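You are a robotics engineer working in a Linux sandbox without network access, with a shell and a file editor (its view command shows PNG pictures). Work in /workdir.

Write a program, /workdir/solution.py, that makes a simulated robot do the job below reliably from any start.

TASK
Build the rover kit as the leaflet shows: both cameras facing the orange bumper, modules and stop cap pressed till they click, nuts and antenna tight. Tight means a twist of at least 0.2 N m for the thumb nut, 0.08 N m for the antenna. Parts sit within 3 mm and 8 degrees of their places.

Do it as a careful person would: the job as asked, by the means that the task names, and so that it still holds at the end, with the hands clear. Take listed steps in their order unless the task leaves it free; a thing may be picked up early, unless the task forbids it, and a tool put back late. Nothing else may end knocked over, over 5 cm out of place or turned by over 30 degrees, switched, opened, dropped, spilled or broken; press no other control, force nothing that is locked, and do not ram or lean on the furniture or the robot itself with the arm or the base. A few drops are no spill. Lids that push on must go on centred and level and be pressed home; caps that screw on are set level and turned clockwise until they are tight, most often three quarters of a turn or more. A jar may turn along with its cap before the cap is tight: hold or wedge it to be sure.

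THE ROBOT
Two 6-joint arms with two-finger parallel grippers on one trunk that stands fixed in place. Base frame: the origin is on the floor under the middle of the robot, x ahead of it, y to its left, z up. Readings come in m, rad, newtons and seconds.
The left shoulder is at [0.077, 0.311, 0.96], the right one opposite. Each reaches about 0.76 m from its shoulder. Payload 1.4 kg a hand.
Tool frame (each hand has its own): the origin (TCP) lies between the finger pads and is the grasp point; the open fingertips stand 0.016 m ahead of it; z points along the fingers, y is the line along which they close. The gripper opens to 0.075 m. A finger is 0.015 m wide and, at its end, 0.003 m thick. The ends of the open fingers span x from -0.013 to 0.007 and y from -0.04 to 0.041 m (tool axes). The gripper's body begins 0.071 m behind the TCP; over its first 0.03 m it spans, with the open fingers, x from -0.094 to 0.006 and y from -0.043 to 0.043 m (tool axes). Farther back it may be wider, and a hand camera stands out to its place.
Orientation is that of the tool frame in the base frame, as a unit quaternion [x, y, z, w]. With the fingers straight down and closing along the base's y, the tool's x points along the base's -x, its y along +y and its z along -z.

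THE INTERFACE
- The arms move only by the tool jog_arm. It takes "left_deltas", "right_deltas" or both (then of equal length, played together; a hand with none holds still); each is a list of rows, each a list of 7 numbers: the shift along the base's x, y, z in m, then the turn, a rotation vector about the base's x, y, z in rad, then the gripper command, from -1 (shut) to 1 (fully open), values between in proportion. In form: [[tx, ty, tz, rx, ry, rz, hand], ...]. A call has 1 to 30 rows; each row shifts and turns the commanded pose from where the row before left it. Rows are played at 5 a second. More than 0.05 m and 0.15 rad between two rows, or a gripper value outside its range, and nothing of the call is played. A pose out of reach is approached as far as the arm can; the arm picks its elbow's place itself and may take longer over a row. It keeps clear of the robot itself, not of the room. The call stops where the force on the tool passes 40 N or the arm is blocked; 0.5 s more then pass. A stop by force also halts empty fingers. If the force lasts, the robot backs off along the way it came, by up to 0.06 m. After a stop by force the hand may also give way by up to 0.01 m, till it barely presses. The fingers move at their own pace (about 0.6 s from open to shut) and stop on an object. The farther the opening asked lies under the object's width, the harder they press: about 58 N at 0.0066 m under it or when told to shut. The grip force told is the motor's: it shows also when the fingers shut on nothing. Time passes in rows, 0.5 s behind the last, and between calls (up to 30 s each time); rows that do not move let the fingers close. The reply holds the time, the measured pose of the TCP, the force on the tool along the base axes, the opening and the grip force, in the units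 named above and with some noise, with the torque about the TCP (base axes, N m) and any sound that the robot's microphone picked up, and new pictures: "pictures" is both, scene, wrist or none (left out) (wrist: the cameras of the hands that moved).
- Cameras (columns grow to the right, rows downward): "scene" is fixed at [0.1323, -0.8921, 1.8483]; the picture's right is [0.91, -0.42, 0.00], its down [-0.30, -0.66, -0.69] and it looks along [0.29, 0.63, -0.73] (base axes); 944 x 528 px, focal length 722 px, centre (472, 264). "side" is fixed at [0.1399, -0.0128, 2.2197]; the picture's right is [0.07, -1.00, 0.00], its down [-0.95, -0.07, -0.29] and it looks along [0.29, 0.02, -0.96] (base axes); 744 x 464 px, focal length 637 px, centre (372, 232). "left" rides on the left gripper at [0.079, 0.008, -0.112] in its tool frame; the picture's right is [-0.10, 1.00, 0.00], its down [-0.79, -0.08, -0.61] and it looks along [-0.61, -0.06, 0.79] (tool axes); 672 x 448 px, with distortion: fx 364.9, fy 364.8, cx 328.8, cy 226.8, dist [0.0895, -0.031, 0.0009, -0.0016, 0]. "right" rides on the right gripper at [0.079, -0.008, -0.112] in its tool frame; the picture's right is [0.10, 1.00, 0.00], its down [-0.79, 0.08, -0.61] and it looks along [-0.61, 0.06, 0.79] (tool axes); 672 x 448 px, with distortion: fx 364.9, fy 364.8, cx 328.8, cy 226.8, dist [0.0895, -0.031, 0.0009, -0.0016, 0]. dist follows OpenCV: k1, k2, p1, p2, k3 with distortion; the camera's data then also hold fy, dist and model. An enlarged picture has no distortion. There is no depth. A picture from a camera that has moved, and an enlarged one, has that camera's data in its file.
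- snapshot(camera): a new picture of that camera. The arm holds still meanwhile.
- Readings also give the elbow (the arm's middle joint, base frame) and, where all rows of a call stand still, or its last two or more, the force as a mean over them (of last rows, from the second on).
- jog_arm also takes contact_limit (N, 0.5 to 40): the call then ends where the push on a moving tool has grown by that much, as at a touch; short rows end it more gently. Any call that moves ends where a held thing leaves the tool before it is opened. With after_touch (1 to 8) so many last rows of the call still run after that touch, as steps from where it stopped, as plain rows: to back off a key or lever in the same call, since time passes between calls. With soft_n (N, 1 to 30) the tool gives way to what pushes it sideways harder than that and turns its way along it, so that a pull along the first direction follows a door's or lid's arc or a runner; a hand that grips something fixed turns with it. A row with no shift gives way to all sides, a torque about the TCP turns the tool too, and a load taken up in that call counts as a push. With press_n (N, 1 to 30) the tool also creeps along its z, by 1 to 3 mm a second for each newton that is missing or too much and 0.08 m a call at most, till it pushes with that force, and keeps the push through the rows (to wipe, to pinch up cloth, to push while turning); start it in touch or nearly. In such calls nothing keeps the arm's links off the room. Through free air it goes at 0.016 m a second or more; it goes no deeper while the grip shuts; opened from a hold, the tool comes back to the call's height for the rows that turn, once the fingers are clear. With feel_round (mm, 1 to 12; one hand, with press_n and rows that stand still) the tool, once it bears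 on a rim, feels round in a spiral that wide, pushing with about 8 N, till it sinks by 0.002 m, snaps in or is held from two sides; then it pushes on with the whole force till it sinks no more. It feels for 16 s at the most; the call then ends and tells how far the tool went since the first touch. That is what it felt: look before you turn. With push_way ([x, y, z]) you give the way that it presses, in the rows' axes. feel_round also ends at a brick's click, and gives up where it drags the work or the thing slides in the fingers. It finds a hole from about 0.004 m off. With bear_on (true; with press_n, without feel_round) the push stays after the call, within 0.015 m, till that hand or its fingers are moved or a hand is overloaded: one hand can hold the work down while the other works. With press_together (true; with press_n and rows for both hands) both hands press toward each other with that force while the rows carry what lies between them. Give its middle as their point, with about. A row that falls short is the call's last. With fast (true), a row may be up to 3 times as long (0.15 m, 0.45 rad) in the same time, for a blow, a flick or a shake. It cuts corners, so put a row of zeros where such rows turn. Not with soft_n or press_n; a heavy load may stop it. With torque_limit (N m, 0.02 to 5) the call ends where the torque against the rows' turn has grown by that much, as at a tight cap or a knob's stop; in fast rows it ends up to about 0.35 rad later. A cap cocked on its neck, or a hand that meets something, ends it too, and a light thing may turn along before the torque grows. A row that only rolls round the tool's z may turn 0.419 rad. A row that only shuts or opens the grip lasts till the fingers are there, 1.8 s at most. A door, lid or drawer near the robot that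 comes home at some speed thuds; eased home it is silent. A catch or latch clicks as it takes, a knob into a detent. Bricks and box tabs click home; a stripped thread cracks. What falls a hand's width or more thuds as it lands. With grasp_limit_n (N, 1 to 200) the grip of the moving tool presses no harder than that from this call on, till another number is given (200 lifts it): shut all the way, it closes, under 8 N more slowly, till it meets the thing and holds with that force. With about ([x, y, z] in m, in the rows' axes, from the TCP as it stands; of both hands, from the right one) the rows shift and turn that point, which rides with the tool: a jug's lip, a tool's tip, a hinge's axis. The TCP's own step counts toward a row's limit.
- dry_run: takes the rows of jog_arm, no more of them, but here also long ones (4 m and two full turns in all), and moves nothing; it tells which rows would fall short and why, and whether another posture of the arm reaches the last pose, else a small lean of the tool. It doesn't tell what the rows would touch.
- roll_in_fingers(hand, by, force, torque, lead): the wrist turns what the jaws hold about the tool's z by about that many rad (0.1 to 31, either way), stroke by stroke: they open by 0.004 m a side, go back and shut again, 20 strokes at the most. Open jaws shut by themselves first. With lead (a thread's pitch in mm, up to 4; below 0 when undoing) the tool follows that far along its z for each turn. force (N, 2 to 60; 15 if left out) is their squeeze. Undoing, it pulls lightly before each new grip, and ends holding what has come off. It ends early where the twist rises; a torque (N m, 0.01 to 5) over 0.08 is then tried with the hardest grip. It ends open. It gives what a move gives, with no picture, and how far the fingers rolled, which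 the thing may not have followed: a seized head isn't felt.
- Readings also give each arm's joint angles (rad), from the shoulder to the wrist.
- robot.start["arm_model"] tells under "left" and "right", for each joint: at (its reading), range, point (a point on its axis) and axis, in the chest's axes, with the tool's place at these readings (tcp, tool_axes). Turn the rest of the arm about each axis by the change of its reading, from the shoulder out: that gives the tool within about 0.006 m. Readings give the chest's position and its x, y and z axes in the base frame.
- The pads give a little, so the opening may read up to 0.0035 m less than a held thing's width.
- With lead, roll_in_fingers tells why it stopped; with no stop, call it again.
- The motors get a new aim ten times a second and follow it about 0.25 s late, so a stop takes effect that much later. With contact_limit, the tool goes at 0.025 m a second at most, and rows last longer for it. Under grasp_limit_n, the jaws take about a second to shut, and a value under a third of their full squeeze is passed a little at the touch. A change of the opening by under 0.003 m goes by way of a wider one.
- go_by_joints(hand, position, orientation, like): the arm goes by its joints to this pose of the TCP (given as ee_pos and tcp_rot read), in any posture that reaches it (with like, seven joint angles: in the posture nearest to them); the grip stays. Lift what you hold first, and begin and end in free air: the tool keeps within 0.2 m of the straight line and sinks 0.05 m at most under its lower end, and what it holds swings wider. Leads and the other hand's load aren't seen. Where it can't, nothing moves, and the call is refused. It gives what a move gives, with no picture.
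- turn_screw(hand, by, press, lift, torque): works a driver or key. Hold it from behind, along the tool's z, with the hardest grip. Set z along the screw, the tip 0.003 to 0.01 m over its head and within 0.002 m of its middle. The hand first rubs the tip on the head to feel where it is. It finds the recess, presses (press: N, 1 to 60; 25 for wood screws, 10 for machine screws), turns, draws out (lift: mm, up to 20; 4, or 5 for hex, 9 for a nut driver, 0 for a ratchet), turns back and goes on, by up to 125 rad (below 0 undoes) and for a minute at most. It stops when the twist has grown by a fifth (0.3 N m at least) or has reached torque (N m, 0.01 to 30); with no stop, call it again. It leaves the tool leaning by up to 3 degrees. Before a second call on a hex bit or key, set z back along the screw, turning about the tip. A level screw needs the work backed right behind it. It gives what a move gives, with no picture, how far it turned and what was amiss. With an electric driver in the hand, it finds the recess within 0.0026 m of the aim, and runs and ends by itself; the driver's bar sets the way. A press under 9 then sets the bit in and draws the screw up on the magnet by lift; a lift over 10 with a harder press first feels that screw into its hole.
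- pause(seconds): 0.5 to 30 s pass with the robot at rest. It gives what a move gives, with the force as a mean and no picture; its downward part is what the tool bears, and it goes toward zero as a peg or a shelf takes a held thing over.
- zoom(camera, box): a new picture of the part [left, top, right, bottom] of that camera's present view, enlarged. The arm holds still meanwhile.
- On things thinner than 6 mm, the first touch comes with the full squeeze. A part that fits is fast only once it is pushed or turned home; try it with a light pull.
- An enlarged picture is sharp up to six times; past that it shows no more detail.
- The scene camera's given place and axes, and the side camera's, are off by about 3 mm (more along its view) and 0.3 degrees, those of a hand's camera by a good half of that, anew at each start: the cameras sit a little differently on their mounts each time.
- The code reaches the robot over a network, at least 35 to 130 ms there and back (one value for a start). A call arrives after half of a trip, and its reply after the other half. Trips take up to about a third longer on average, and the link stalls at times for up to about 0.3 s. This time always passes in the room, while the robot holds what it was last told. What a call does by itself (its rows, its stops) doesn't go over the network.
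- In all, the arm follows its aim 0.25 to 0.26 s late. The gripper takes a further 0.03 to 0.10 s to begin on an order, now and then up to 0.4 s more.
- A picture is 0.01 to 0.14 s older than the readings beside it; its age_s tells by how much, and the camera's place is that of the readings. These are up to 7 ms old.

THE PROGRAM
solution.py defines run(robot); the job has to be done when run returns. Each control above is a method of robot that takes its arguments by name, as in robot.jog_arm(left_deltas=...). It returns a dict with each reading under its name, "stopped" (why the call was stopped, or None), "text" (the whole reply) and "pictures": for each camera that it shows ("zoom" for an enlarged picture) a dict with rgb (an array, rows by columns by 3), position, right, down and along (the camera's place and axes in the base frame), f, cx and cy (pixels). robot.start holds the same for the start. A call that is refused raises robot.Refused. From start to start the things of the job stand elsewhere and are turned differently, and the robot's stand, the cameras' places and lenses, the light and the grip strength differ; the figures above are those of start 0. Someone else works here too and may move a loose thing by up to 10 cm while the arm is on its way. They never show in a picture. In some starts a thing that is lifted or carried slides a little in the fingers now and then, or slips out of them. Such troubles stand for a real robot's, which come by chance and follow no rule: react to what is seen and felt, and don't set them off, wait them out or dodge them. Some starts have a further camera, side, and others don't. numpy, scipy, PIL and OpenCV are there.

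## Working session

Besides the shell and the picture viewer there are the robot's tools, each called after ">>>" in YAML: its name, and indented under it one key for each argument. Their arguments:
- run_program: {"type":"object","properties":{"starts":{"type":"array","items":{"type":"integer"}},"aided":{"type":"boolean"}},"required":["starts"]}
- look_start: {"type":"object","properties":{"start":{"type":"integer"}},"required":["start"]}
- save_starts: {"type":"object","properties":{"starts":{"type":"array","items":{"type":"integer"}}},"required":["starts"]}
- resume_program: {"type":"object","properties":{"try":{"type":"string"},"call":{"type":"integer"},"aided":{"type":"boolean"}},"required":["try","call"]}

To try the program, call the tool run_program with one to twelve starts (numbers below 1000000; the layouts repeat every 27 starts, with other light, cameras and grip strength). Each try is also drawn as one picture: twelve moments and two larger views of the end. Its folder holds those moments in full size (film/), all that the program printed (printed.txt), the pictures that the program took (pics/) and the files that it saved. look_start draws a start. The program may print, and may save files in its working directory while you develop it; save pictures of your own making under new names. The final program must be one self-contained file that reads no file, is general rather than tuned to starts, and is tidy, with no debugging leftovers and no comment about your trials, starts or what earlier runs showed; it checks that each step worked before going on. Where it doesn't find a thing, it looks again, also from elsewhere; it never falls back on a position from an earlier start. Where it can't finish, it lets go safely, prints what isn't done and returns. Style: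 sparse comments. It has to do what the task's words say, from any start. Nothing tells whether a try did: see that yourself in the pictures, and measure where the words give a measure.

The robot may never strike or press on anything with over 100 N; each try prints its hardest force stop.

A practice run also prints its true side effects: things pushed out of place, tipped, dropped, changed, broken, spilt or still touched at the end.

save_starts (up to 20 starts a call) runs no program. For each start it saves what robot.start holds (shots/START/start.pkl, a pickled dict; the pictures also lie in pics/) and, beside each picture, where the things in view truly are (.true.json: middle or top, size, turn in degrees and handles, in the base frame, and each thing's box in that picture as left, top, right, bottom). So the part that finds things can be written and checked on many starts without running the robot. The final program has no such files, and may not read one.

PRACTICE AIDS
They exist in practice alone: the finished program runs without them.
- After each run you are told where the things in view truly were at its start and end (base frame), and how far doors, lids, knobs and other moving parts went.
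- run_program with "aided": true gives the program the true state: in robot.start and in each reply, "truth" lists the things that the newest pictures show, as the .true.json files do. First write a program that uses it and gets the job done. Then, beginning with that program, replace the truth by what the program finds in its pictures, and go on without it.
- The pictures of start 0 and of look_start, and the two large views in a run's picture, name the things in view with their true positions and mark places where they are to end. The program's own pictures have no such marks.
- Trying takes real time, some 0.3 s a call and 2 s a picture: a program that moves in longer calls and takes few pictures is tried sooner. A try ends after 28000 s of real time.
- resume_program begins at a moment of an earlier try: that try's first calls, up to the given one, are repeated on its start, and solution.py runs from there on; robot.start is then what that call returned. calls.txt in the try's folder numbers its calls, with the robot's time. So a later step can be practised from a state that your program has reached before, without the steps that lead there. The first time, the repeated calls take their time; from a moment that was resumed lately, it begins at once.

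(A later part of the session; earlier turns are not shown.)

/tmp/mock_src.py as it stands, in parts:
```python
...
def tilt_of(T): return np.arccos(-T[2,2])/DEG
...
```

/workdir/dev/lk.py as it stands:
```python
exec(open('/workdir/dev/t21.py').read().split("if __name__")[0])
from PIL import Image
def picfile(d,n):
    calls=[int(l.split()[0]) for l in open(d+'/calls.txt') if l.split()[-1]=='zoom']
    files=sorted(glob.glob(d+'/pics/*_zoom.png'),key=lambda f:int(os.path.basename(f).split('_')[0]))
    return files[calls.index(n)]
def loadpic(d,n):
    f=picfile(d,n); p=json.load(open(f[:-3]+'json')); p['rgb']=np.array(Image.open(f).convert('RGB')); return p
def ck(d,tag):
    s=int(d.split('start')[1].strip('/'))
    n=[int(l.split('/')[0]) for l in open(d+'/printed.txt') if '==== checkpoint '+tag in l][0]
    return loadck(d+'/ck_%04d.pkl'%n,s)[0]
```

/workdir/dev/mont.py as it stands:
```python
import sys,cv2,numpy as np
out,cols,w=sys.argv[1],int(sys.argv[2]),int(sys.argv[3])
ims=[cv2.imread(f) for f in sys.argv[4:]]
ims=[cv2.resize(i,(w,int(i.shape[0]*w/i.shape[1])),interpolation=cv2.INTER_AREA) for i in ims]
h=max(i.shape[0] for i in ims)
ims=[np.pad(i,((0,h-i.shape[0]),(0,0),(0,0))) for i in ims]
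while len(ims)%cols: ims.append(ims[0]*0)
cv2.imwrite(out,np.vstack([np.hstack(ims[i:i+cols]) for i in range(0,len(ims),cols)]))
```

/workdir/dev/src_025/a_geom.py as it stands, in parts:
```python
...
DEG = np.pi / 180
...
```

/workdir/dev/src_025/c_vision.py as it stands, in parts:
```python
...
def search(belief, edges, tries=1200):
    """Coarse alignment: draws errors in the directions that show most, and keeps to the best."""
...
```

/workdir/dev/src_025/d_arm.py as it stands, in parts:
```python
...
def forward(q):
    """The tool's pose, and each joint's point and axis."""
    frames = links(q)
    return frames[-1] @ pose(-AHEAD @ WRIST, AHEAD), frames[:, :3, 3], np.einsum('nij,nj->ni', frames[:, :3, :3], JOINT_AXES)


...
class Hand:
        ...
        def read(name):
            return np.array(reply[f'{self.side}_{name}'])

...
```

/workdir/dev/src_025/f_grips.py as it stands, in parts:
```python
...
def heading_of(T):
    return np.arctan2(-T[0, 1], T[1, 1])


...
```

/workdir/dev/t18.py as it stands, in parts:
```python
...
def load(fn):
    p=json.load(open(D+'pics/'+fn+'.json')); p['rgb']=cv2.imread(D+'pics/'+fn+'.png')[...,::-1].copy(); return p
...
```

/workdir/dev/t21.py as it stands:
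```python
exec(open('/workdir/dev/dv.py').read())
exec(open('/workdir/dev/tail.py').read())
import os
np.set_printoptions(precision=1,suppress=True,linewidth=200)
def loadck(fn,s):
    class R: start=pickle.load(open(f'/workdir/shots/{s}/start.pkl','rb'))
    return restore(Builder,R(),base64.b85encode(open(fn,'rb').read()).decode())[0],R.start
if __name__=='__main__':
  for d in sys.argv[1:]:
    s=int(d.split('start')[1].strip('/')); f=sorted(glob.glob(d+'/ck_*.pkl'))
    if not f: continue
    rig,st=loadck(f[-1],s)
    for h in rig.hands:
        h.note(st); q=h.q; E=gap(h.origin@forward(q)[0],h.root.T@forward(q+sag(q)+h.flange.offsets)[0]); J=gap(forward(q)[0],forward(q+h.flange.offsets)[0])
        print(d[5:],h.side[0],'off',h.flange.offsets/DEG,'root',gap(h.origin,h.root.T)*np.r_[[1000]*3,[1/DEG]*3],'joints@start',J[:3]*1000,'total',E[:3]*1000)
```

View /tmp/m.jpg

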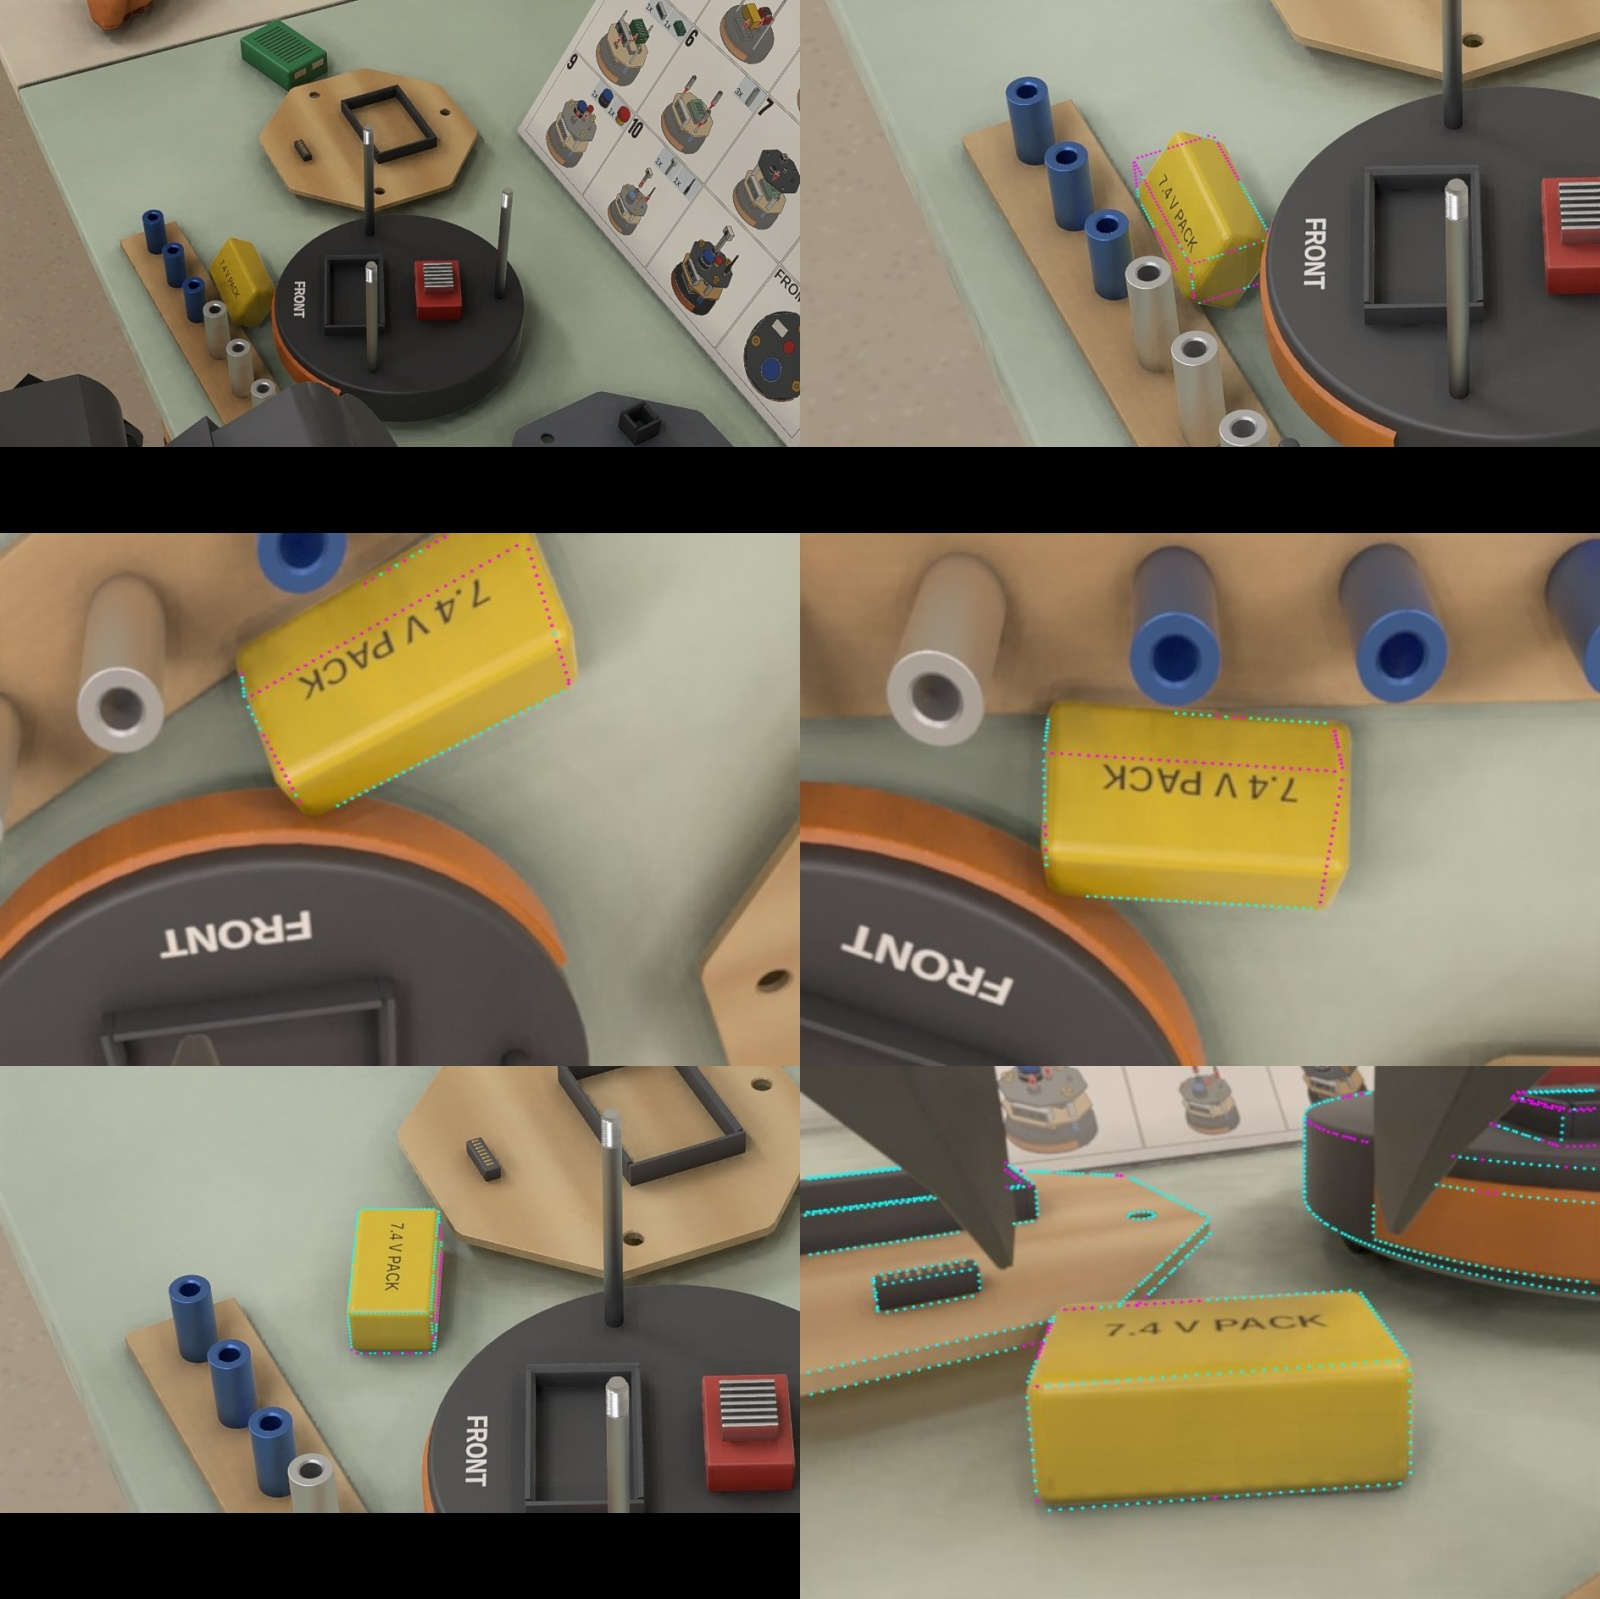

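```bash
cd /workdir; grep -vE "calibrate" runs/025_start26/printed.txt | cut -c1-210 | head -60; echo; grep -vE "calibrate" runs/025_start24/printed.txt | cut -c1-200 | head -40
```

```text
7/8   confirm base scene True at 640 -46 740 yaw -91 | v7:0.68/714 v7:0.69/712 v7:0.53/689
8/8   confirm plywood deck scene True at 660 172 756 yaw -94 | v8:0.78/403
9/8   confirm top deck scene True at 659 -260 756 yaw -91 | v9:0.67/428
10/8   confirm rack scene True at 451 -86 740 yaw -91 | v10:0.76/522
11/8   confirm computer scene True at 609 327 740 yaw -103 | v11:0.81/136
12/8   confirm battery scene True at 460 207 740 yaw -119 | v12:0.72/113
14/8   confirm driver scene True at 476 295 740 yaw -83 | v13:0.17/98 v14:0.85/57
15/8   confirm stereo camera scene True at 510 -202 740 yaw -87 | v15:0.78/236 v15:0.77/142
15/8   confirm lidar scene False at 2000 0 0 yaw 0 | 
16/8   confirm stop cap scene True at 513 -308 740 yaw -90 | v16:0.81/52
17/8   confirm nut scene True at 556 -416 740 yaw -90 | v17:0.77/57
18/8   confirm nut scene True at 442 -360 740 yaw -90 | v18:0.78/58
24/8   confirm nut scene False at 2000 0 0 yaw 0 | v19:0.20/57 v20:0.25/55 v21:0.17/53 v22:0.27/55 v23:0.26/55 v24:0.36/54
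28/23 > REVIEW
31/28   offsets [-0.3  0.3  0.1  2.3  1.5 -0.1]
35/34 > REVIEW
38/41   offsets [ 0.   0.2 -0.   1.8 -1.5  1.1]
38/41 > FIND
41/46   confirm lidar right False at 2000 0 0 yaw -0 | 
45/51   confirm lidar left False at 2000 0 0 yaw -0 | v45:0.18/155
48/54   confirm lidar right False at 2000 0 0 yaw -0 | 
51/58   confirm lidar left False at 2000 0 0 yaw -0 | 
54/64   confirm lidar right False at 2000 0 0 yaw -0 | 
57/68   confirm lidar left False at 2000 0 0 yaw -0 | 
63/79   confirm lidar scene False at 2000 0 0 yaw -0 | 
Stopped: the lidar is not to be seen. Not done: look round, base, driver, battery, short spacer, short spacer, short spacer, plywood deck, stereo camera, turn of the base, computer, long spacer, long spacer, lo
65/85 ==== checkpoint end
69/86 wall {'jog_arm': 53, 'pause': 18, 'zoom': 94} cpu 20
                                                                                                                                                                                                                  

8/8   confirm base scene True at 642 46 740 yaw -96 | v7:0.14/694 v7:0.13/697 v7:0.14/695 v8:0.70/709 v8:0.70/712 v8:0.58/701
16/8   confirm plywood deck scene False at 2000 0 0 yaw 0 | v9:0.06/587 v10:0.05/553 v11:0.05/562 v12:0.08/475 v13:0.06/630 v14:0.03/609 v15:0.04/562 v16:0.07/621
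16/8   confirm top deck scene False at 2000 0 0 yaw 0 | 
24/8   confirm rack scene False at 2000 0 0 yaw 0 | v17:0.22/503 v18:0.12/515 v19:0.19/495 v20:0.09/528 v21:0.20/529 v22:0.15/572 v23:0.12/523 v24:0.16/645
25/8   confirm computer scene True at 639 430 740 yaw -91 | v25:0.83/127
30/8   confirm battery scene False at 2000 0 0 yaw 0 | v26:0.57/126 v27:0.22/131 v28:0.16/117 v29:0.27/122 v30:0.16/141
31/8   confirm driver scene True at 473 386 740 yaw -92 | v31:0.84/91
31/8   confirm stereo camera scene False at 2000 0 0 yaw 0 | 
32/8   confirm lidar scene True at 658 -343 740 yaw -90 | v32:0.84/171
33/8   confirm stop cap scene True at 538 -198 740 yaw -90 | v33:0.79/45
34/8   confirm nut scene True at 584 -354 740 yaw -90 | v34:0.72/52
35/8   confirm nut scene True at 539 -354 740 yaw -90 | v35:0.70/52
36/8   confirm nut scene True at 482 -346 740 yaw -90 | v36:0.71/52
43/40 > REVIEW
43/40   confirm rack left False at 2000 0 0 yaw 1 | 
46/49   offsets [ 0.2  0.3 -0.  -1.  -1.6  2. ]
50/54 > REVIEW
50/54   confirm top deck right False at 2000 -0 -0 yaw 0 | 
50/54   confirm rack right False at 2000 0 -0 yaw 1 | 
56/69   offsets [ 0.1 -0.1 -0.2 -1.3 -1.4  0.4]
56/69 > FIND
60/77   confirm plywood deck right True at 695 261 756 yaw -92 | v60:0.76/358
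60/77 > FIND
64/80   confirm top deck right True at 666 -191 756 yaw -89 | v64:0.66/368
64/80 > FIND
69/83   confirm rack right True at 467 21 740 yaw -93 | v68:0.39/495 v69:0.73/389
69/83 > FIND
72/87   confirm battery right False at 2000 0 0 yaw -0 | 
76/91   confirm battery left True at 485 269 740 yaw -94 | v76:0.80/122
76/91 > FIND
80/93   confirm stereo camera right True at 452 -249 740 yaw -80 | v80:0.75/221 v80:0.65/129
80/93 PART base 642.6 38.6 740.0 -97.2
80/93 PART plywood deck 693.6 259.9 756.0 -92.3
80/93 PART top deck 665.6 -192.1 756.0 -89.1
80/93 PART rack 466.6 21.3 740.0 -92.6
80/93 PART short spacer 473.8 181.2 748.1 -92.6
80/93 PART short spacer 471.8 136.2 748.0 -92.6
80/93 PART short spacer 469.7 92.0 748.1 -92.6
80/93 PART long spacer 467.5 46.9 748.0 -92.6
80/93 PART long spacer 465.5 2.2 748.0 -92.6
```

```bash
cd /workdir; python3 dev/mont.py /tmp/m.jpg 2 900 shots/26/pics/000_scene.png shots/26/pics/000_side.png shots/24/pics/000_scene.png runs/025_start24/end_scene.jpg; ls shots/26/pics shots/24/pics
```

```text
shots/24/pics:
000_left.json
000_left.png
000_left.true.json
000_right.json
000_right.png
000_right.true.json
000_scene.json
000_scene.png
000_scene.true.json
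000_side.json
000_side.png
000_side.true.json

shots/26/pics:
000_left.json
000_left.png
000_left.true.json
000_right.json
000_right.png
000_right.true.json
000_scene.json
000_scene.png
000_scene.true.json
000_side.json
000_side.png
000_side.true.json
```

View /tmp/m.jpg

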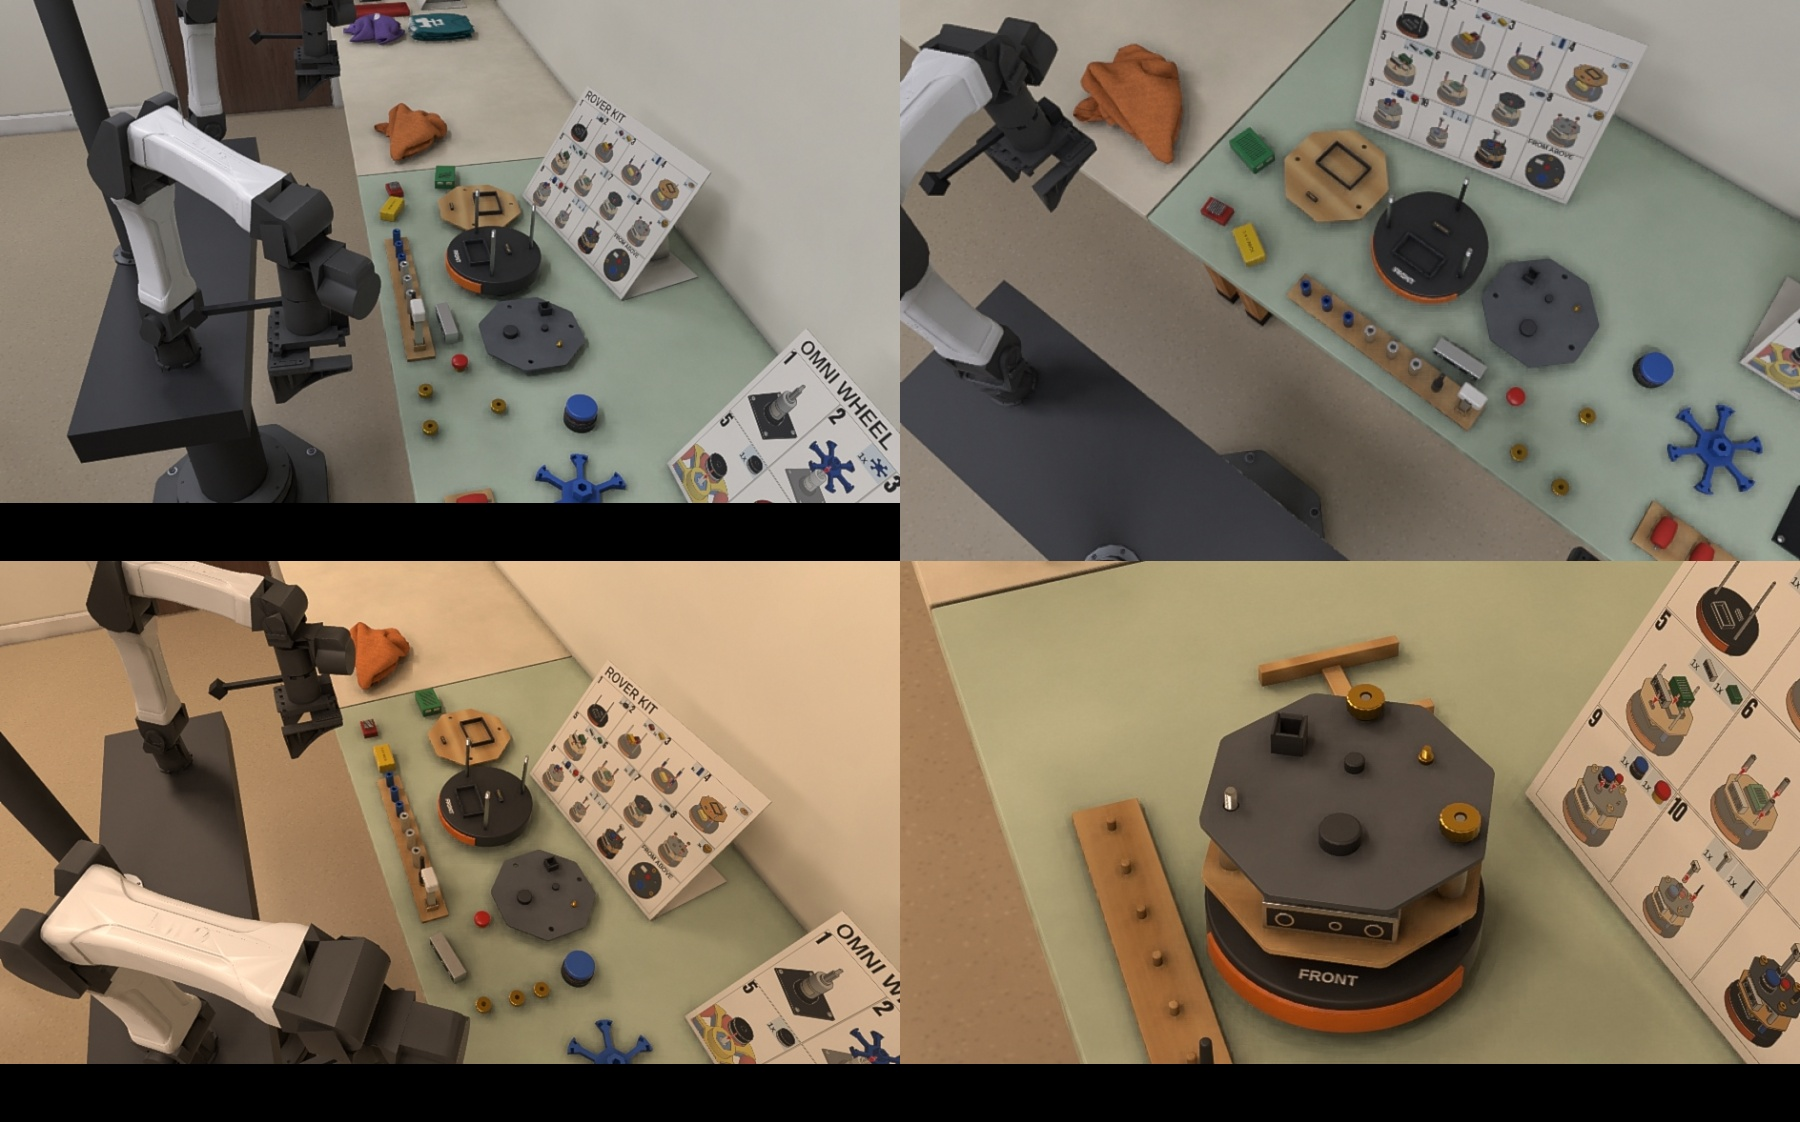

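```bash
cd /workdir; cut -c1-170 runs/025_start24/printed.txt | awk '/checkpoint 17 /{s=1} s' | head -32; echo; grep "stereo" runs/025_start21/printed.txt | cut -c1-170| head -20; grep -h "confirm stereo" runs/02[45]*/printed.txt | cut -c1-140; grep -h "PART base" runs/02[45]*/printed.txt | cut -d' ' -f4,5,7 | tr '\n' ';'; cat dev/t45.py | head -30
```

```text
786/1616 ==== checkpoint 17 nut
786/1616 PLAN nut 1.00 right tilt 44 head -6 0.1s
789/1622   track v[789] x4 all 0.46 nut 0.00/66 | moved 0.0 0.0 0.0 0.0 0.0 0.0
the nut is not where it was
789/1622 > RECOVER
792/1635 > REVIEW
797/1637   track v[797] x4 all 0.25 nut 0.25/52 | moved 0.0 0.0 0.0 0.0 0.0 0.0
798/1637   track v[798] x4 all 0.71 base 0.81/37 nut 0.21/31 | moved 0.0 0.0 0.0 0.0 0.0 0.0
799/1637   track v[799] x4 all 0.65 nut 0.65/52 | moved -57.9 -16.5 -19.9 -5.0 -8.5 0.4
799/1637   spot nut None True
799/1637 PLAN nut 0.10 1.0s
799/1637 > RELAY
the nut is out of reach
799/1637 > RECOVER
799/1637 > REVIEW
803/1637   track v[803] x4 all 0.66 nut 0.66/52 | moved -0.1 0.1 -0.2 0.2 0.6 -0.0
803/1637   spot nut None True
803/1637 PLAN nut 0.10 1.2s
803/1637 > RELAY
the nut is out of reach
803/1637 > RECOVER
803/1637 > REVIEW
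807/1637   track v[807] x4 all 0.67 nut 0.67/52 | moved -0.0 0.1 -0.2 -0.0 0.3 -0.0
807/1637   spot nut None True
807/1637 PLAN nut 0.10 1.2s
807/1637 > RELAY
the nut is out of reach
807/1637 > RECOVER
807/1637 > REVIEW
811/1637   track v[811] x3 all 0.74 nut 0.74/52 | moved -2.6 -1.5 5.7 1.8 7.4 -0.2
811/1637   spot nut None True
811/1637 PLAN nut 0.10 1.0s

14/8   confirm stereo camera scene True at 455 -190 740 yaw 88 | v14:0.70/276 v14:0.78/174
33/38 PART stereo camera 454.5 -189.8 740.0 87.8
221/340 ==== checkpoint 8 stereo camera
221/340 PLAN stereo camera 0.10 1.9s
240/402 PLAN stereo camera 0.96 right tilt 44 head -57 0.1s
21/8   confirm stereo camera scene True at 445 -229 740 yaw -113 | v21:0.77/284 v21:0.49/326
14/8   confirm stereo camera scene True at 440 -220 740 yaw -96 | v14:0.81/232 v14:0.78/182
15/8   confirm stereo camera scene True at 490 -246 740 yaw -85 | v15:0.65/188 v15:0.53/268
27/8   confirm stereo camera scene True at 446 -200 740 yaw -85 | v22:0.46/127 v22:0.39/200 v23:0.51/228 v23:0.32/132 v24:0.48/227 v24:0.33/
14/8   confirm stereo camera scene True at 440 -269 740 yaw -79 | v14:0.79/239 v14:0.40/252
15/8   confirm stereo camera scene True at 448 -210 740 yaw -101 | v15:0.77/228 v15:0.72/132
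15/8   confirm stereo camera scene True at 443 -239 740 yaw -90 | v15:0.77/149 v15:0.67/169
14/8   confirm stereo camera scene True at 472 -178 740 yaw -76 | v14:0.78/168 v14:0.58/218
22/8   confirm stereo camera scene True at 471 -238 740 yaw -82 | v15:0.33/206 v15:0.29/119 v16:0.34/172 v16:0.55/235 v17:0.20/134 v17:0.29/
15/8   confirm stereo camera scene True at 464 -254 740 yaw -62 | v15:0.73/112 v15:0.46/192
15/8   confirm stereo camera scene True at 441 -259 740 yaw -96 | v15:0.76/218 v15:0.76/130
14/8   confirm stereo camera scene True at 450 -249 740 yaw -64 | v14:0.80/222 v14:0.78/125
22/8   confirm stereo camera scene True at 425 -266 740 yaw -89 | v21:0.40/110 v21:0.36/188 v22:0.76/127 v22:0.51/216
18/8   confirm stereo camera scene True at 443 -259 740 yaw -68 | v18:0.79/222 v18:0.76/128
15/8   confirm stereo camera scene True at 465 -217 740 yaw -82 | v15:0.81/232 v15:0.80/133
271/448   confirm stereo camera scene True at 465 -218 740 yaw -82 | v271:0.83/232 v271:0.81/133
22/7   confirm stereo camera scene True at 464 -248 740 yaw -97 | v22:0.76/132 v22:0.45/228
14/8   confirm stereo camera scene True at 455 -190 740 yaw 88 | v14:0.70/276 v14:0.78/174
17/8   confirm stereo camera scene True at 458 -207 740 yaw -72 | v17:0.77/218 v17:0.72/126
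14/8   confirm stereo camera scene True at 470 -250 740 yaw -101 | v14:0.78/228 v14:0.72/132
31/8   confirm stereo camera scene False at 2000 0 0 yaw 0 | 
80/93   confirm stereo camera right True at 452 -249 740 yaw -80 | v80:0.75/221 v80:0.65/129
18/8   confirm stereo camera scene True at 456 -230 740 yaw -79 | v18:0.77/167 v18:0.55/203
15/8   confirm stereo camera scene True at 510 -202 740 yaw -87 | v15:0.78/236 v15:0.77/142
14/7   confirm stereo camera scene True at 464 -254 740 yaw -85 | v14:0.78/228 v14:0.77/203
20/8   confirm stereo camera scene True at 449 -217 740 yaw -101 | v18:0.16/75 v18:0.20/167 v19:0.41/237 v19:0.29/140 v20:0.79/232 v20:0.77/
630.4 35.0 -87.7;621.3 44.0 -94.3;659.6 42.7 -79.1;627.1 48.4 -93.6;635.4 36.9 -91.2;654.0 37.2 -84.2;641.5 34.9 -87.0;636.0 44.6 -96.3;665.0 37.9 -82.4;681.3 43.9 -97.3;691.2 47.2 -88.2;677.5 42.0 -88.0;651.8 56.4 -93.1;638.6 54.9 -90.8;648.0 38.7 -98.7;676.4 49.4 -89.0;654.2 50.5 -92.1;649.3 46.1 -95.4;667.1 31.4 -83.2;642.6 38.6 -97.2;622.3 48.7 -86.4;658.8 38.5 -79.0;655.7 30.8 -84.4;exec(open('/workdir/dev/lk.py').read())
DBG['reply']={}
def V(rig,d,n,cam):
    p=loadpic(d,n); c=rig.cameras[cam]; v=View(p,c.frame,c.gain if c.gain is not None else 1.0); v.number=n; return v
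def aside(rig):
    for h in rig.hands: h.moved(h.joints(pose(h.origin[:3, 3] + (0.13, 0.2 * h.sign, 0.02), aim(h.sign, 5 * DEG)))[0])
os.chdir('/tmp/mock')
for s in (32,29):
    d='/workdir/runs/024_start%d'%s; rig=ck(d,'1'); aside(rig)
    p=rig.named('driver'); p.local=flat(2,0,0)
    tiles=[V(rig,d,n,'scene') for n in (4,5,6)]
    rig.picture=lambda *a:V(rig,d,14,'scene')
    rig.confirm(p,'scene',tiles,None,0)
```

```bash
cd /workdir; d=runs/025_start21; n=$(grep -m1 "confirm stereo" $d/printed.txt | grep -o "v[0-9]*:" | head -1 | tr -d 'v:'); f=$(grep "stere 0" $d/printed.txt | grep track | grep -o "v\[[0-9, ]*\]" | head -3 | tr -d 'v[],'); echo $n $f; python3 dev/mont.py /tmp/m.jpg 2 800 $d/v$(printf %04d $n).jpg $(for k in $f; do printf "$d/v%04d.jpg " $k; done)
```

```text
14 225 234 235 244
```

View /tmp/m.jpg

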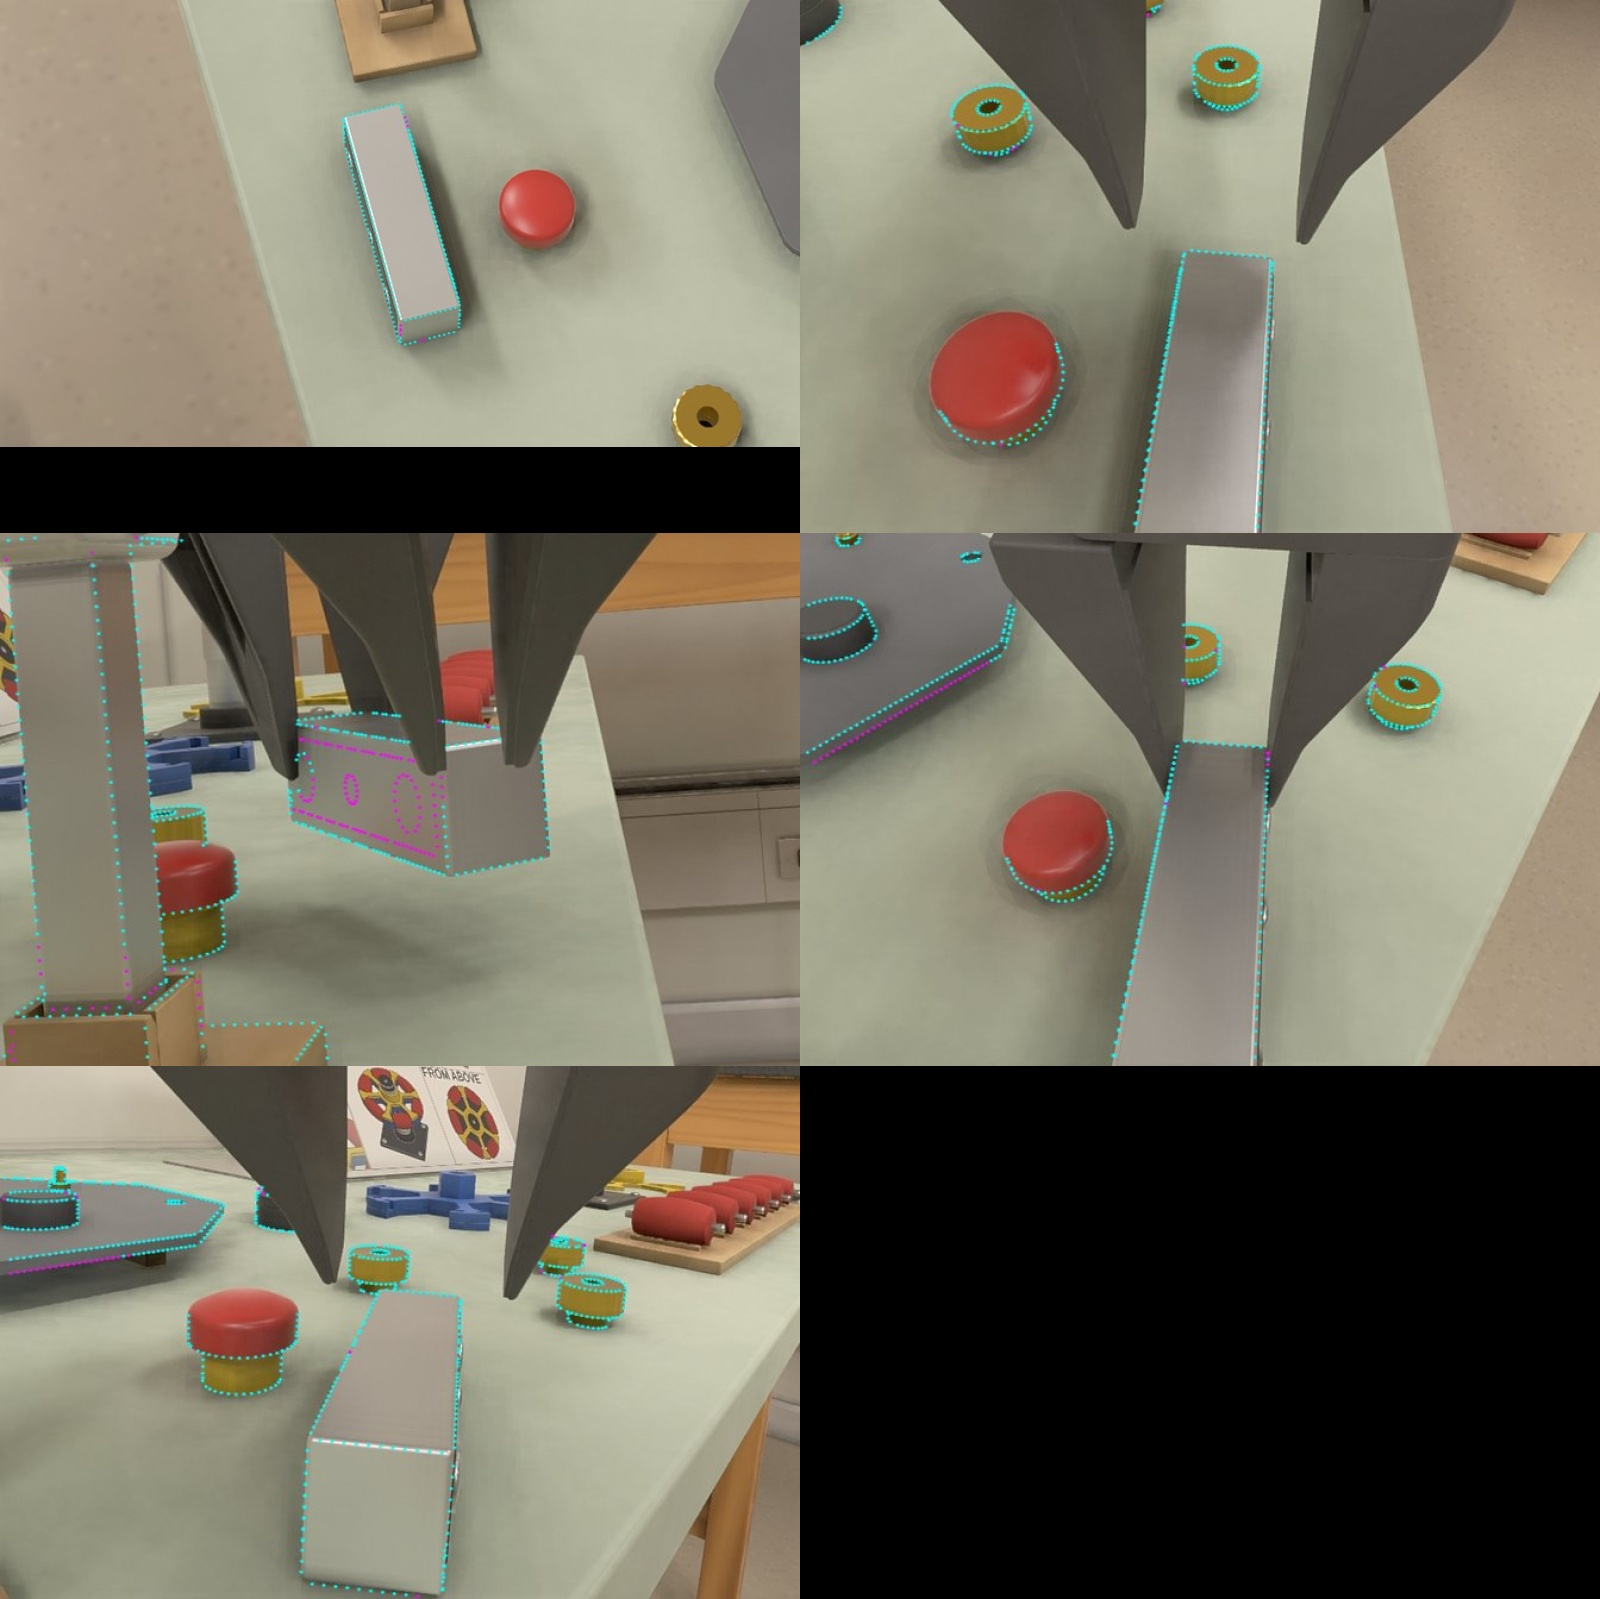

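```bash
cd /workdir; cat > /tmp/a.py <<'E'
exec(open('/workdir/dev/lk.py').read())
for d in sorted(glob.glob('runs/02[2345]_*')):
    if not os.path.exists(d+'/log.pkl'): continue
    L=pickle.load(open(d+'/log.pkl','rb')); txt=open(d+'/printed.txt').read().split('\n')
    dr=[(i,l) for i,l in enumerate(L) if l['push'] is not None and abs(l['push'][2]+4)<0.01 and np.hypot(*l['push'][:2])>2]
    ls=[i for i,t in enumerate(txt) if re.search(r'push \[ *-?[0-9.]+ +-?[0-9.]+ +-4\. \]',t) and 'push [ 0.   0. ' not in t]
    for (i,l),k in zip(dr,ls):
        A,B=forward(l['q0'])[0],forward(l['q'])[0]
        nxt=next(t for t in txt[k:] if 'track' in t); pre=[t for t in txt[:k] if 'PLAN' in t][-1].split()[2]
        print(d[5:],pre,'tilt %.0f->%.0f e %.0f r %.0f way %.0f head %.0f->%.0f'%(tilt_of(A),tilt_of(B),l['q0'][2]/DEG,np.hypot(*A[:2,3])*1000,np.linalg.norm((B-A)[:2,3])*1000,heading_of(A)/DEG,heading_of(B)/DEG),'err',txt[k].split('err')[1].split('push')[0],'|',txt[k-1].split('err')[1].split('push')[0].split()[2],'|',nxt.split('moved')[1][:36])
E
python3 /tmp/a.py
```

```text
023_start13 computer tilt 45->44 e -36 r 643 way 126 head 15->48 err  -3.1 -1.1 -1.3 -0.2 0.8 -0.2  | -2.0 |  0.4 -1.3 0.0 0.0 0.0 -0.3
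023_start14 computer tilt 28->26 e -37 r 575 way 41 head 16->50 err  -1.9 -8.5 -1.5 -0.8 0.6 -1.0  | -1.5 |  -2.2 -1.6 0.0 0.0 -0.0 -5.6
023_start15 computer tilt 30->28 e -50 r 603 way 55 head 15->50 err  -5.1 -4.4 -1.0 -0.7 0.8 -0.3  | -1.6 |  1.4 2.9 0.0 0.0 0.0 -5.3
023_start15 lidar tilt 60->52 e -46 r 704 way 188 head -4->-4 err  -27.9 1.5 -34.3 0.4 6.7 -0.0  | -1.2 |  0.0 0.0 0.0 0.0 0.0 0.0
023_start16 computer tilt 29->29 e -35 r 580 way 39 head 12->29 err  -3.3 -5.0 -1.1 -0.8 1.1 -0.3  | -0.6 |  0.8 0.7 0.0 0.0 -0.0 -0.6
023_start4 computer tilt 42->43 e -49 r 650 way 138 head 11->46 err  -2.7 -1.3 -0.5 -0.3 0.6 0.1  | -1.9 |  2.1 -0.9 0.0 0.0 0.0 -1.4
023_start6 computer tilt 44->43 e -33 r 634 way 162 head 11->46 err  -4.9 -0.5 -0.5 -0.3 1.0 0.1  | -1.0 |  -0.3 -0.2 0.0 -0.0 -0.0 -0.6
023_start7 computer tilt 36->35 e -38 r 610 way 133 head 17->51 err  -4.2 -1.3 -0.2 -0.2 1.1 0.1  | -1.2 |  -1.2 0.1 0.0 -0.0 0.0 -2.2
023_start8 computer tilt 26->25 e -43 r 577 way 63 head 11->46 err  -3.1 -3.5 -0.6 -0.8 0.8 -0.3  | -1.1 |  1.3 0.4 0.0 0.0 0.0 -1.4
024_start27 computer tilt 28->28 e -29 r 563 way 46 head 13->30 err  0.8 -9.1 -1.1 -1.2 0.2 -1.2  | -1.5 |  -2.2 -0.0 0.0 0.0 0.0 -5.7
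024_start27 computer tilt 28->28 e -26 r 559 way 15 head 9->27 err  -4.6 8.3 -1.3 0.8 1.0 0.9  | -1.4 |  5.0 -2.0 0.0 0.0 -0.0 -13.9
024_start27 computer tilt 28->28 e -28 r 562 way 13 head 9->27 err  -2.1 -7.9 -2.0 -0.9 0.7 -1.2  | -1.1 |  -3.7 -0.4 0.0 0.0 -0.0 -11.7
024_start28 computer tilt 34->34 e -36 r 600 way 88 head 8->43 err  -4.7 -2.4 -0.8 -0.8 1.0 -0.1  | -0.9 |  2.5 0.8 0.0 0.0 0.0 -3.8
024_start3 computer tilt 29->28 e -37 r 579 way 38 head 7->24 err  -3.9 -4.9 -0.6 -0.8 1.3 -0.3  | -1.2 |  0.4 0.9 0.0 0.0 -0.0 -0.1
024_start31 computer tilt 42->43 e -49 r 651 way 137 head 11->46 err  -3.1 -2.4 -0.6 -0.2 0.4 -0.1  | -1.8 |  2.1 -0.2 0.0 0.0 0.0 -0.3
024_start33 computer tilt 44->44 e -33 r 635 way 177 head 11->46 err  -1.9 -1.5 -0.7 0.2 0.6 -0.3  | -1.1 |  0.6 -1.2 0.0 -0.0 -0.0 -0.4
024_start35 computer tilt 26->25 e -42 r 577 way 67 head 12->46 err  -3.4 -3.1 -0.3 -0.8 0.8 -0.4  | -1.3 |  1.4 0.4 -0.0 0.0 0.0 -1.5
024_start36 computer tilt 44->42 e -38 r 641 way 91 head 14->48 err  -1.6 -1.8 0.1 -0.0 0.4 -0.5  | -0.3 |  -1.8 1.1 -0.0 0.0 -0.0 -0.1
024_start37 computer tilt 33->32 e -51 r 615 way 66 head 12->46 err  -1.8 -4.4 -0.1 -0.0 0.3 -0.3  | -0.6 |  1.0 0.7 0.0 0.0 -0.0 -0.4
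024_start39 computer tilt 28->26 e -32 r 571 way 66 head 11->46 err  -4.5 -4.7 -1.1 -0.8 1.5 -0.0  | -1.9 |  0.6 1.2 0.0 0.0 0.0 -5.3
024_start41 computer tilt 28->26 e -37 r 576 way 43 head 16->50 err  -1.5 -8.0 -1.3 -0.7 0.9 -1.1  | -1.1 |  -5.2 -2.7 0.0 0.0 0.0 -15.2
024_start41 computer tilt 28->28 e -26 r 555 way 20 head 12->31 err  1.8 8.4 -0.9 1.0 -0.6 0.7  | -1.4 |  1.5 -3.9 0.0 -0.0 0.0 -8.1
025_start17 computer tilt 29->29 e -28 r 567 way 43 head 12->45 err  -0.7 -9.4 -1.7 -1.0 0.4 -1.1  | -1.6 |  -5.3 -3.9 0.0 0.0 0.0 -20.4
025_start17 computer tilt 29->31 e -19 r 549 way 16 head 8->26 err  -0.3 7.7 -1.1 0.6 -0.4 0.7  | -2.0 |  2.3 -7.2 0.0 -0.0 0.0 -9.9
025_start17 computer tilt 29->28 e -26 r 561 way 14 head 8->26 err  -9.2 -4.0 -1.6 -0.8 2.3 -0.5  | -1.6 |  2.4 0.4 0.0 -0.0 -0.0 -6.5
025_start19 computer tilt 31->29 e -36 r 589 way 57 head 15->49 err  -4.0 -5.7 -1.5 -0.8 0.9 -0.4  | -2.5 |  1.6 0.8 0.0 0.0 0.0 -5.1
025_start20 computer tilt 51->47 e -47 r 678 way 145 head 8->42 err  -21.8 -2.3 -24.3 -0.8 5.1 -0.5  | -2.4 |  0.0 0.0 0.0 0.0 0.0 0.0
025_start21 computer tilt 27->27 e -43 r 583 way 51 head 13->47 err  -2.3 -7.5 0.0 -1.0 0.8 -1.2  | 0.5 |  -0.5 1.2 0.0 0.0 0.0 -6.0
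025_start21 computer tilt 27->29 e -27 r 556 way 12 head 10->29 err  0.4 10.3 0.2 1.1 -0.5 1.0  | -0.4 |  2.5 -1.7 0.0 -0.0 -0.0 -10.9
025_start21 computer tilt 43->43 e -47 r 651 way 95 head -10->-10 err  -0.7 -0.1 0.0 0.1 0.1 -0.4  | -0.0 |  -1.2 0.3 0.2 0.0 0.0 0.5
025_start22 computer tilt 40->39 e -43 r 632 way 84 head 13->30 err  -4.1 -2.7 -1.4 -0.2 1.1 -0.1  | -2.7 |  0.9 -0.1 0.0 -0.0 -0.0 0.2
025_start23 computer tilt 56->49 e -41 r 685 way 156 head 10->44 err  -21.8 -2.2 -24.0 -0.7 5.2 -0.0  | -1.9 |  0.0 0.0 0.0 0.0 0.0 0.0
025_start23 computer tilt 55->49 e -38 r 680 way 152 head 9->44 err  -24.6 -1.0 -24.0 -0.3 5.7 -0.4  | -1.9 |  0.0 0.0 0.0 0.0 0.0 0.0
025_start23 computer tilt 55->49 e -36 r 675 way 146 head 9->44 err  -22.9 -1.8 -23.6 -0.6 5.9 -0.3  | -1.9 |  0.0 0.0 0.0 0.0 0.0 0.0
025_start23 computer tilt 55->49 e -35 r 673 way 145 head 9->44 err  -23.3 -2.5 -24.3 -0.4 5.8 -0.6  | -2.7 |  0.0 0.0 0.0 0.0 0.0 0.0
025_start23 computer tilt 55->49 e -33 r 671 way 142 head 9->44 err  -23.3 -1.6 -23.9 -0.5 5.7 -0.5  | -2.2 |  0.0 0.0 0.0 0.0 0.0 0.0
025_start23 computer tilt 55->49 e -31 r 668 way 137 head 9->44 err  -21.3 -1.8 -24.1 -0.6 5.6 -0.7  | -1.4 |  0.0 0.0 0.0 0.0 0.0 0.0
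025_start23 computer tilt 47->45 e -51 r 668 way 118 head 9->45 err  -4.0 -0.4 -1.2 0.2 1.0 -0.0  | -2.6 |  -1.3 0.9 0.2 0.1 -0.1 0.2
025_start24 computer tilt 35->36 e -27 r 591 way 44 head 14->48 err  -3.1 -4.7 -1.0 -0.7 0.8 -0.9  | -2.2 |  2.3 0.7 0.0 0.0 0.0 -3.9
025_start25 computer tilt 52->49 e -34 r 664 way 133 head 12->46 err  -17.8 -1.7 -23.9 -1.0 4.6 -0.5  | -1.6 |  0.0 0.0 0.0 0.0 0.0 0.0
025_start25 computer tilt 52->49 e -30 r 658 way 132 head 11->45 err  -21.9 -3.3 -24.0 -1.1 5.2 -0.9  | -1.7 |  0.0 0.0 0.0 0.0 0.0 0.0
025_start25 computer tilt 44->44 e -45 r 654 way 106 head 10->45 err  -3.1 -1.7 -0.6 -0.1 0.7 -0.6  | -0.6 |  -0.3 -0.1 0.3 0.0 -0.1 0.3
025_start56 computer tilt 38->38 e -44 r 626 way 80 head 13->47 err  -3.3 -3.7 -0.9 -0.7 0.6 -0.2  | -2.3 |  1.4 0.6 0.0 0.0 0.0 -3.1Traceback (most recent call last):
  File "/tmp/a.py", line 10, in <module>
    print(d[5:],pre,'tilt %.0f->%.0f e %.0f r %.0f way %.0f head %.0f->%.0f'%(tilt_of(A),tilt_of(B),l['q0'][2]/DEG,np.hypot(*A[:2,3])*1000,np.linalg.norm((B-A)[:2,3])*1000,heading_of(A)/DEG,heading_of(B)/DEG),'err',txt[k].split('err')[1].split('push')[0],'|',txt[k-1].split('err')[1].split('push')[0].split()[2],'|',nxt.split('moved')[1][:36])
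                                                                                                                                                                                                                                                                   ~~~~~~~~~~~~~~~~~~~~~^^^
IndexError: list index out of range
```

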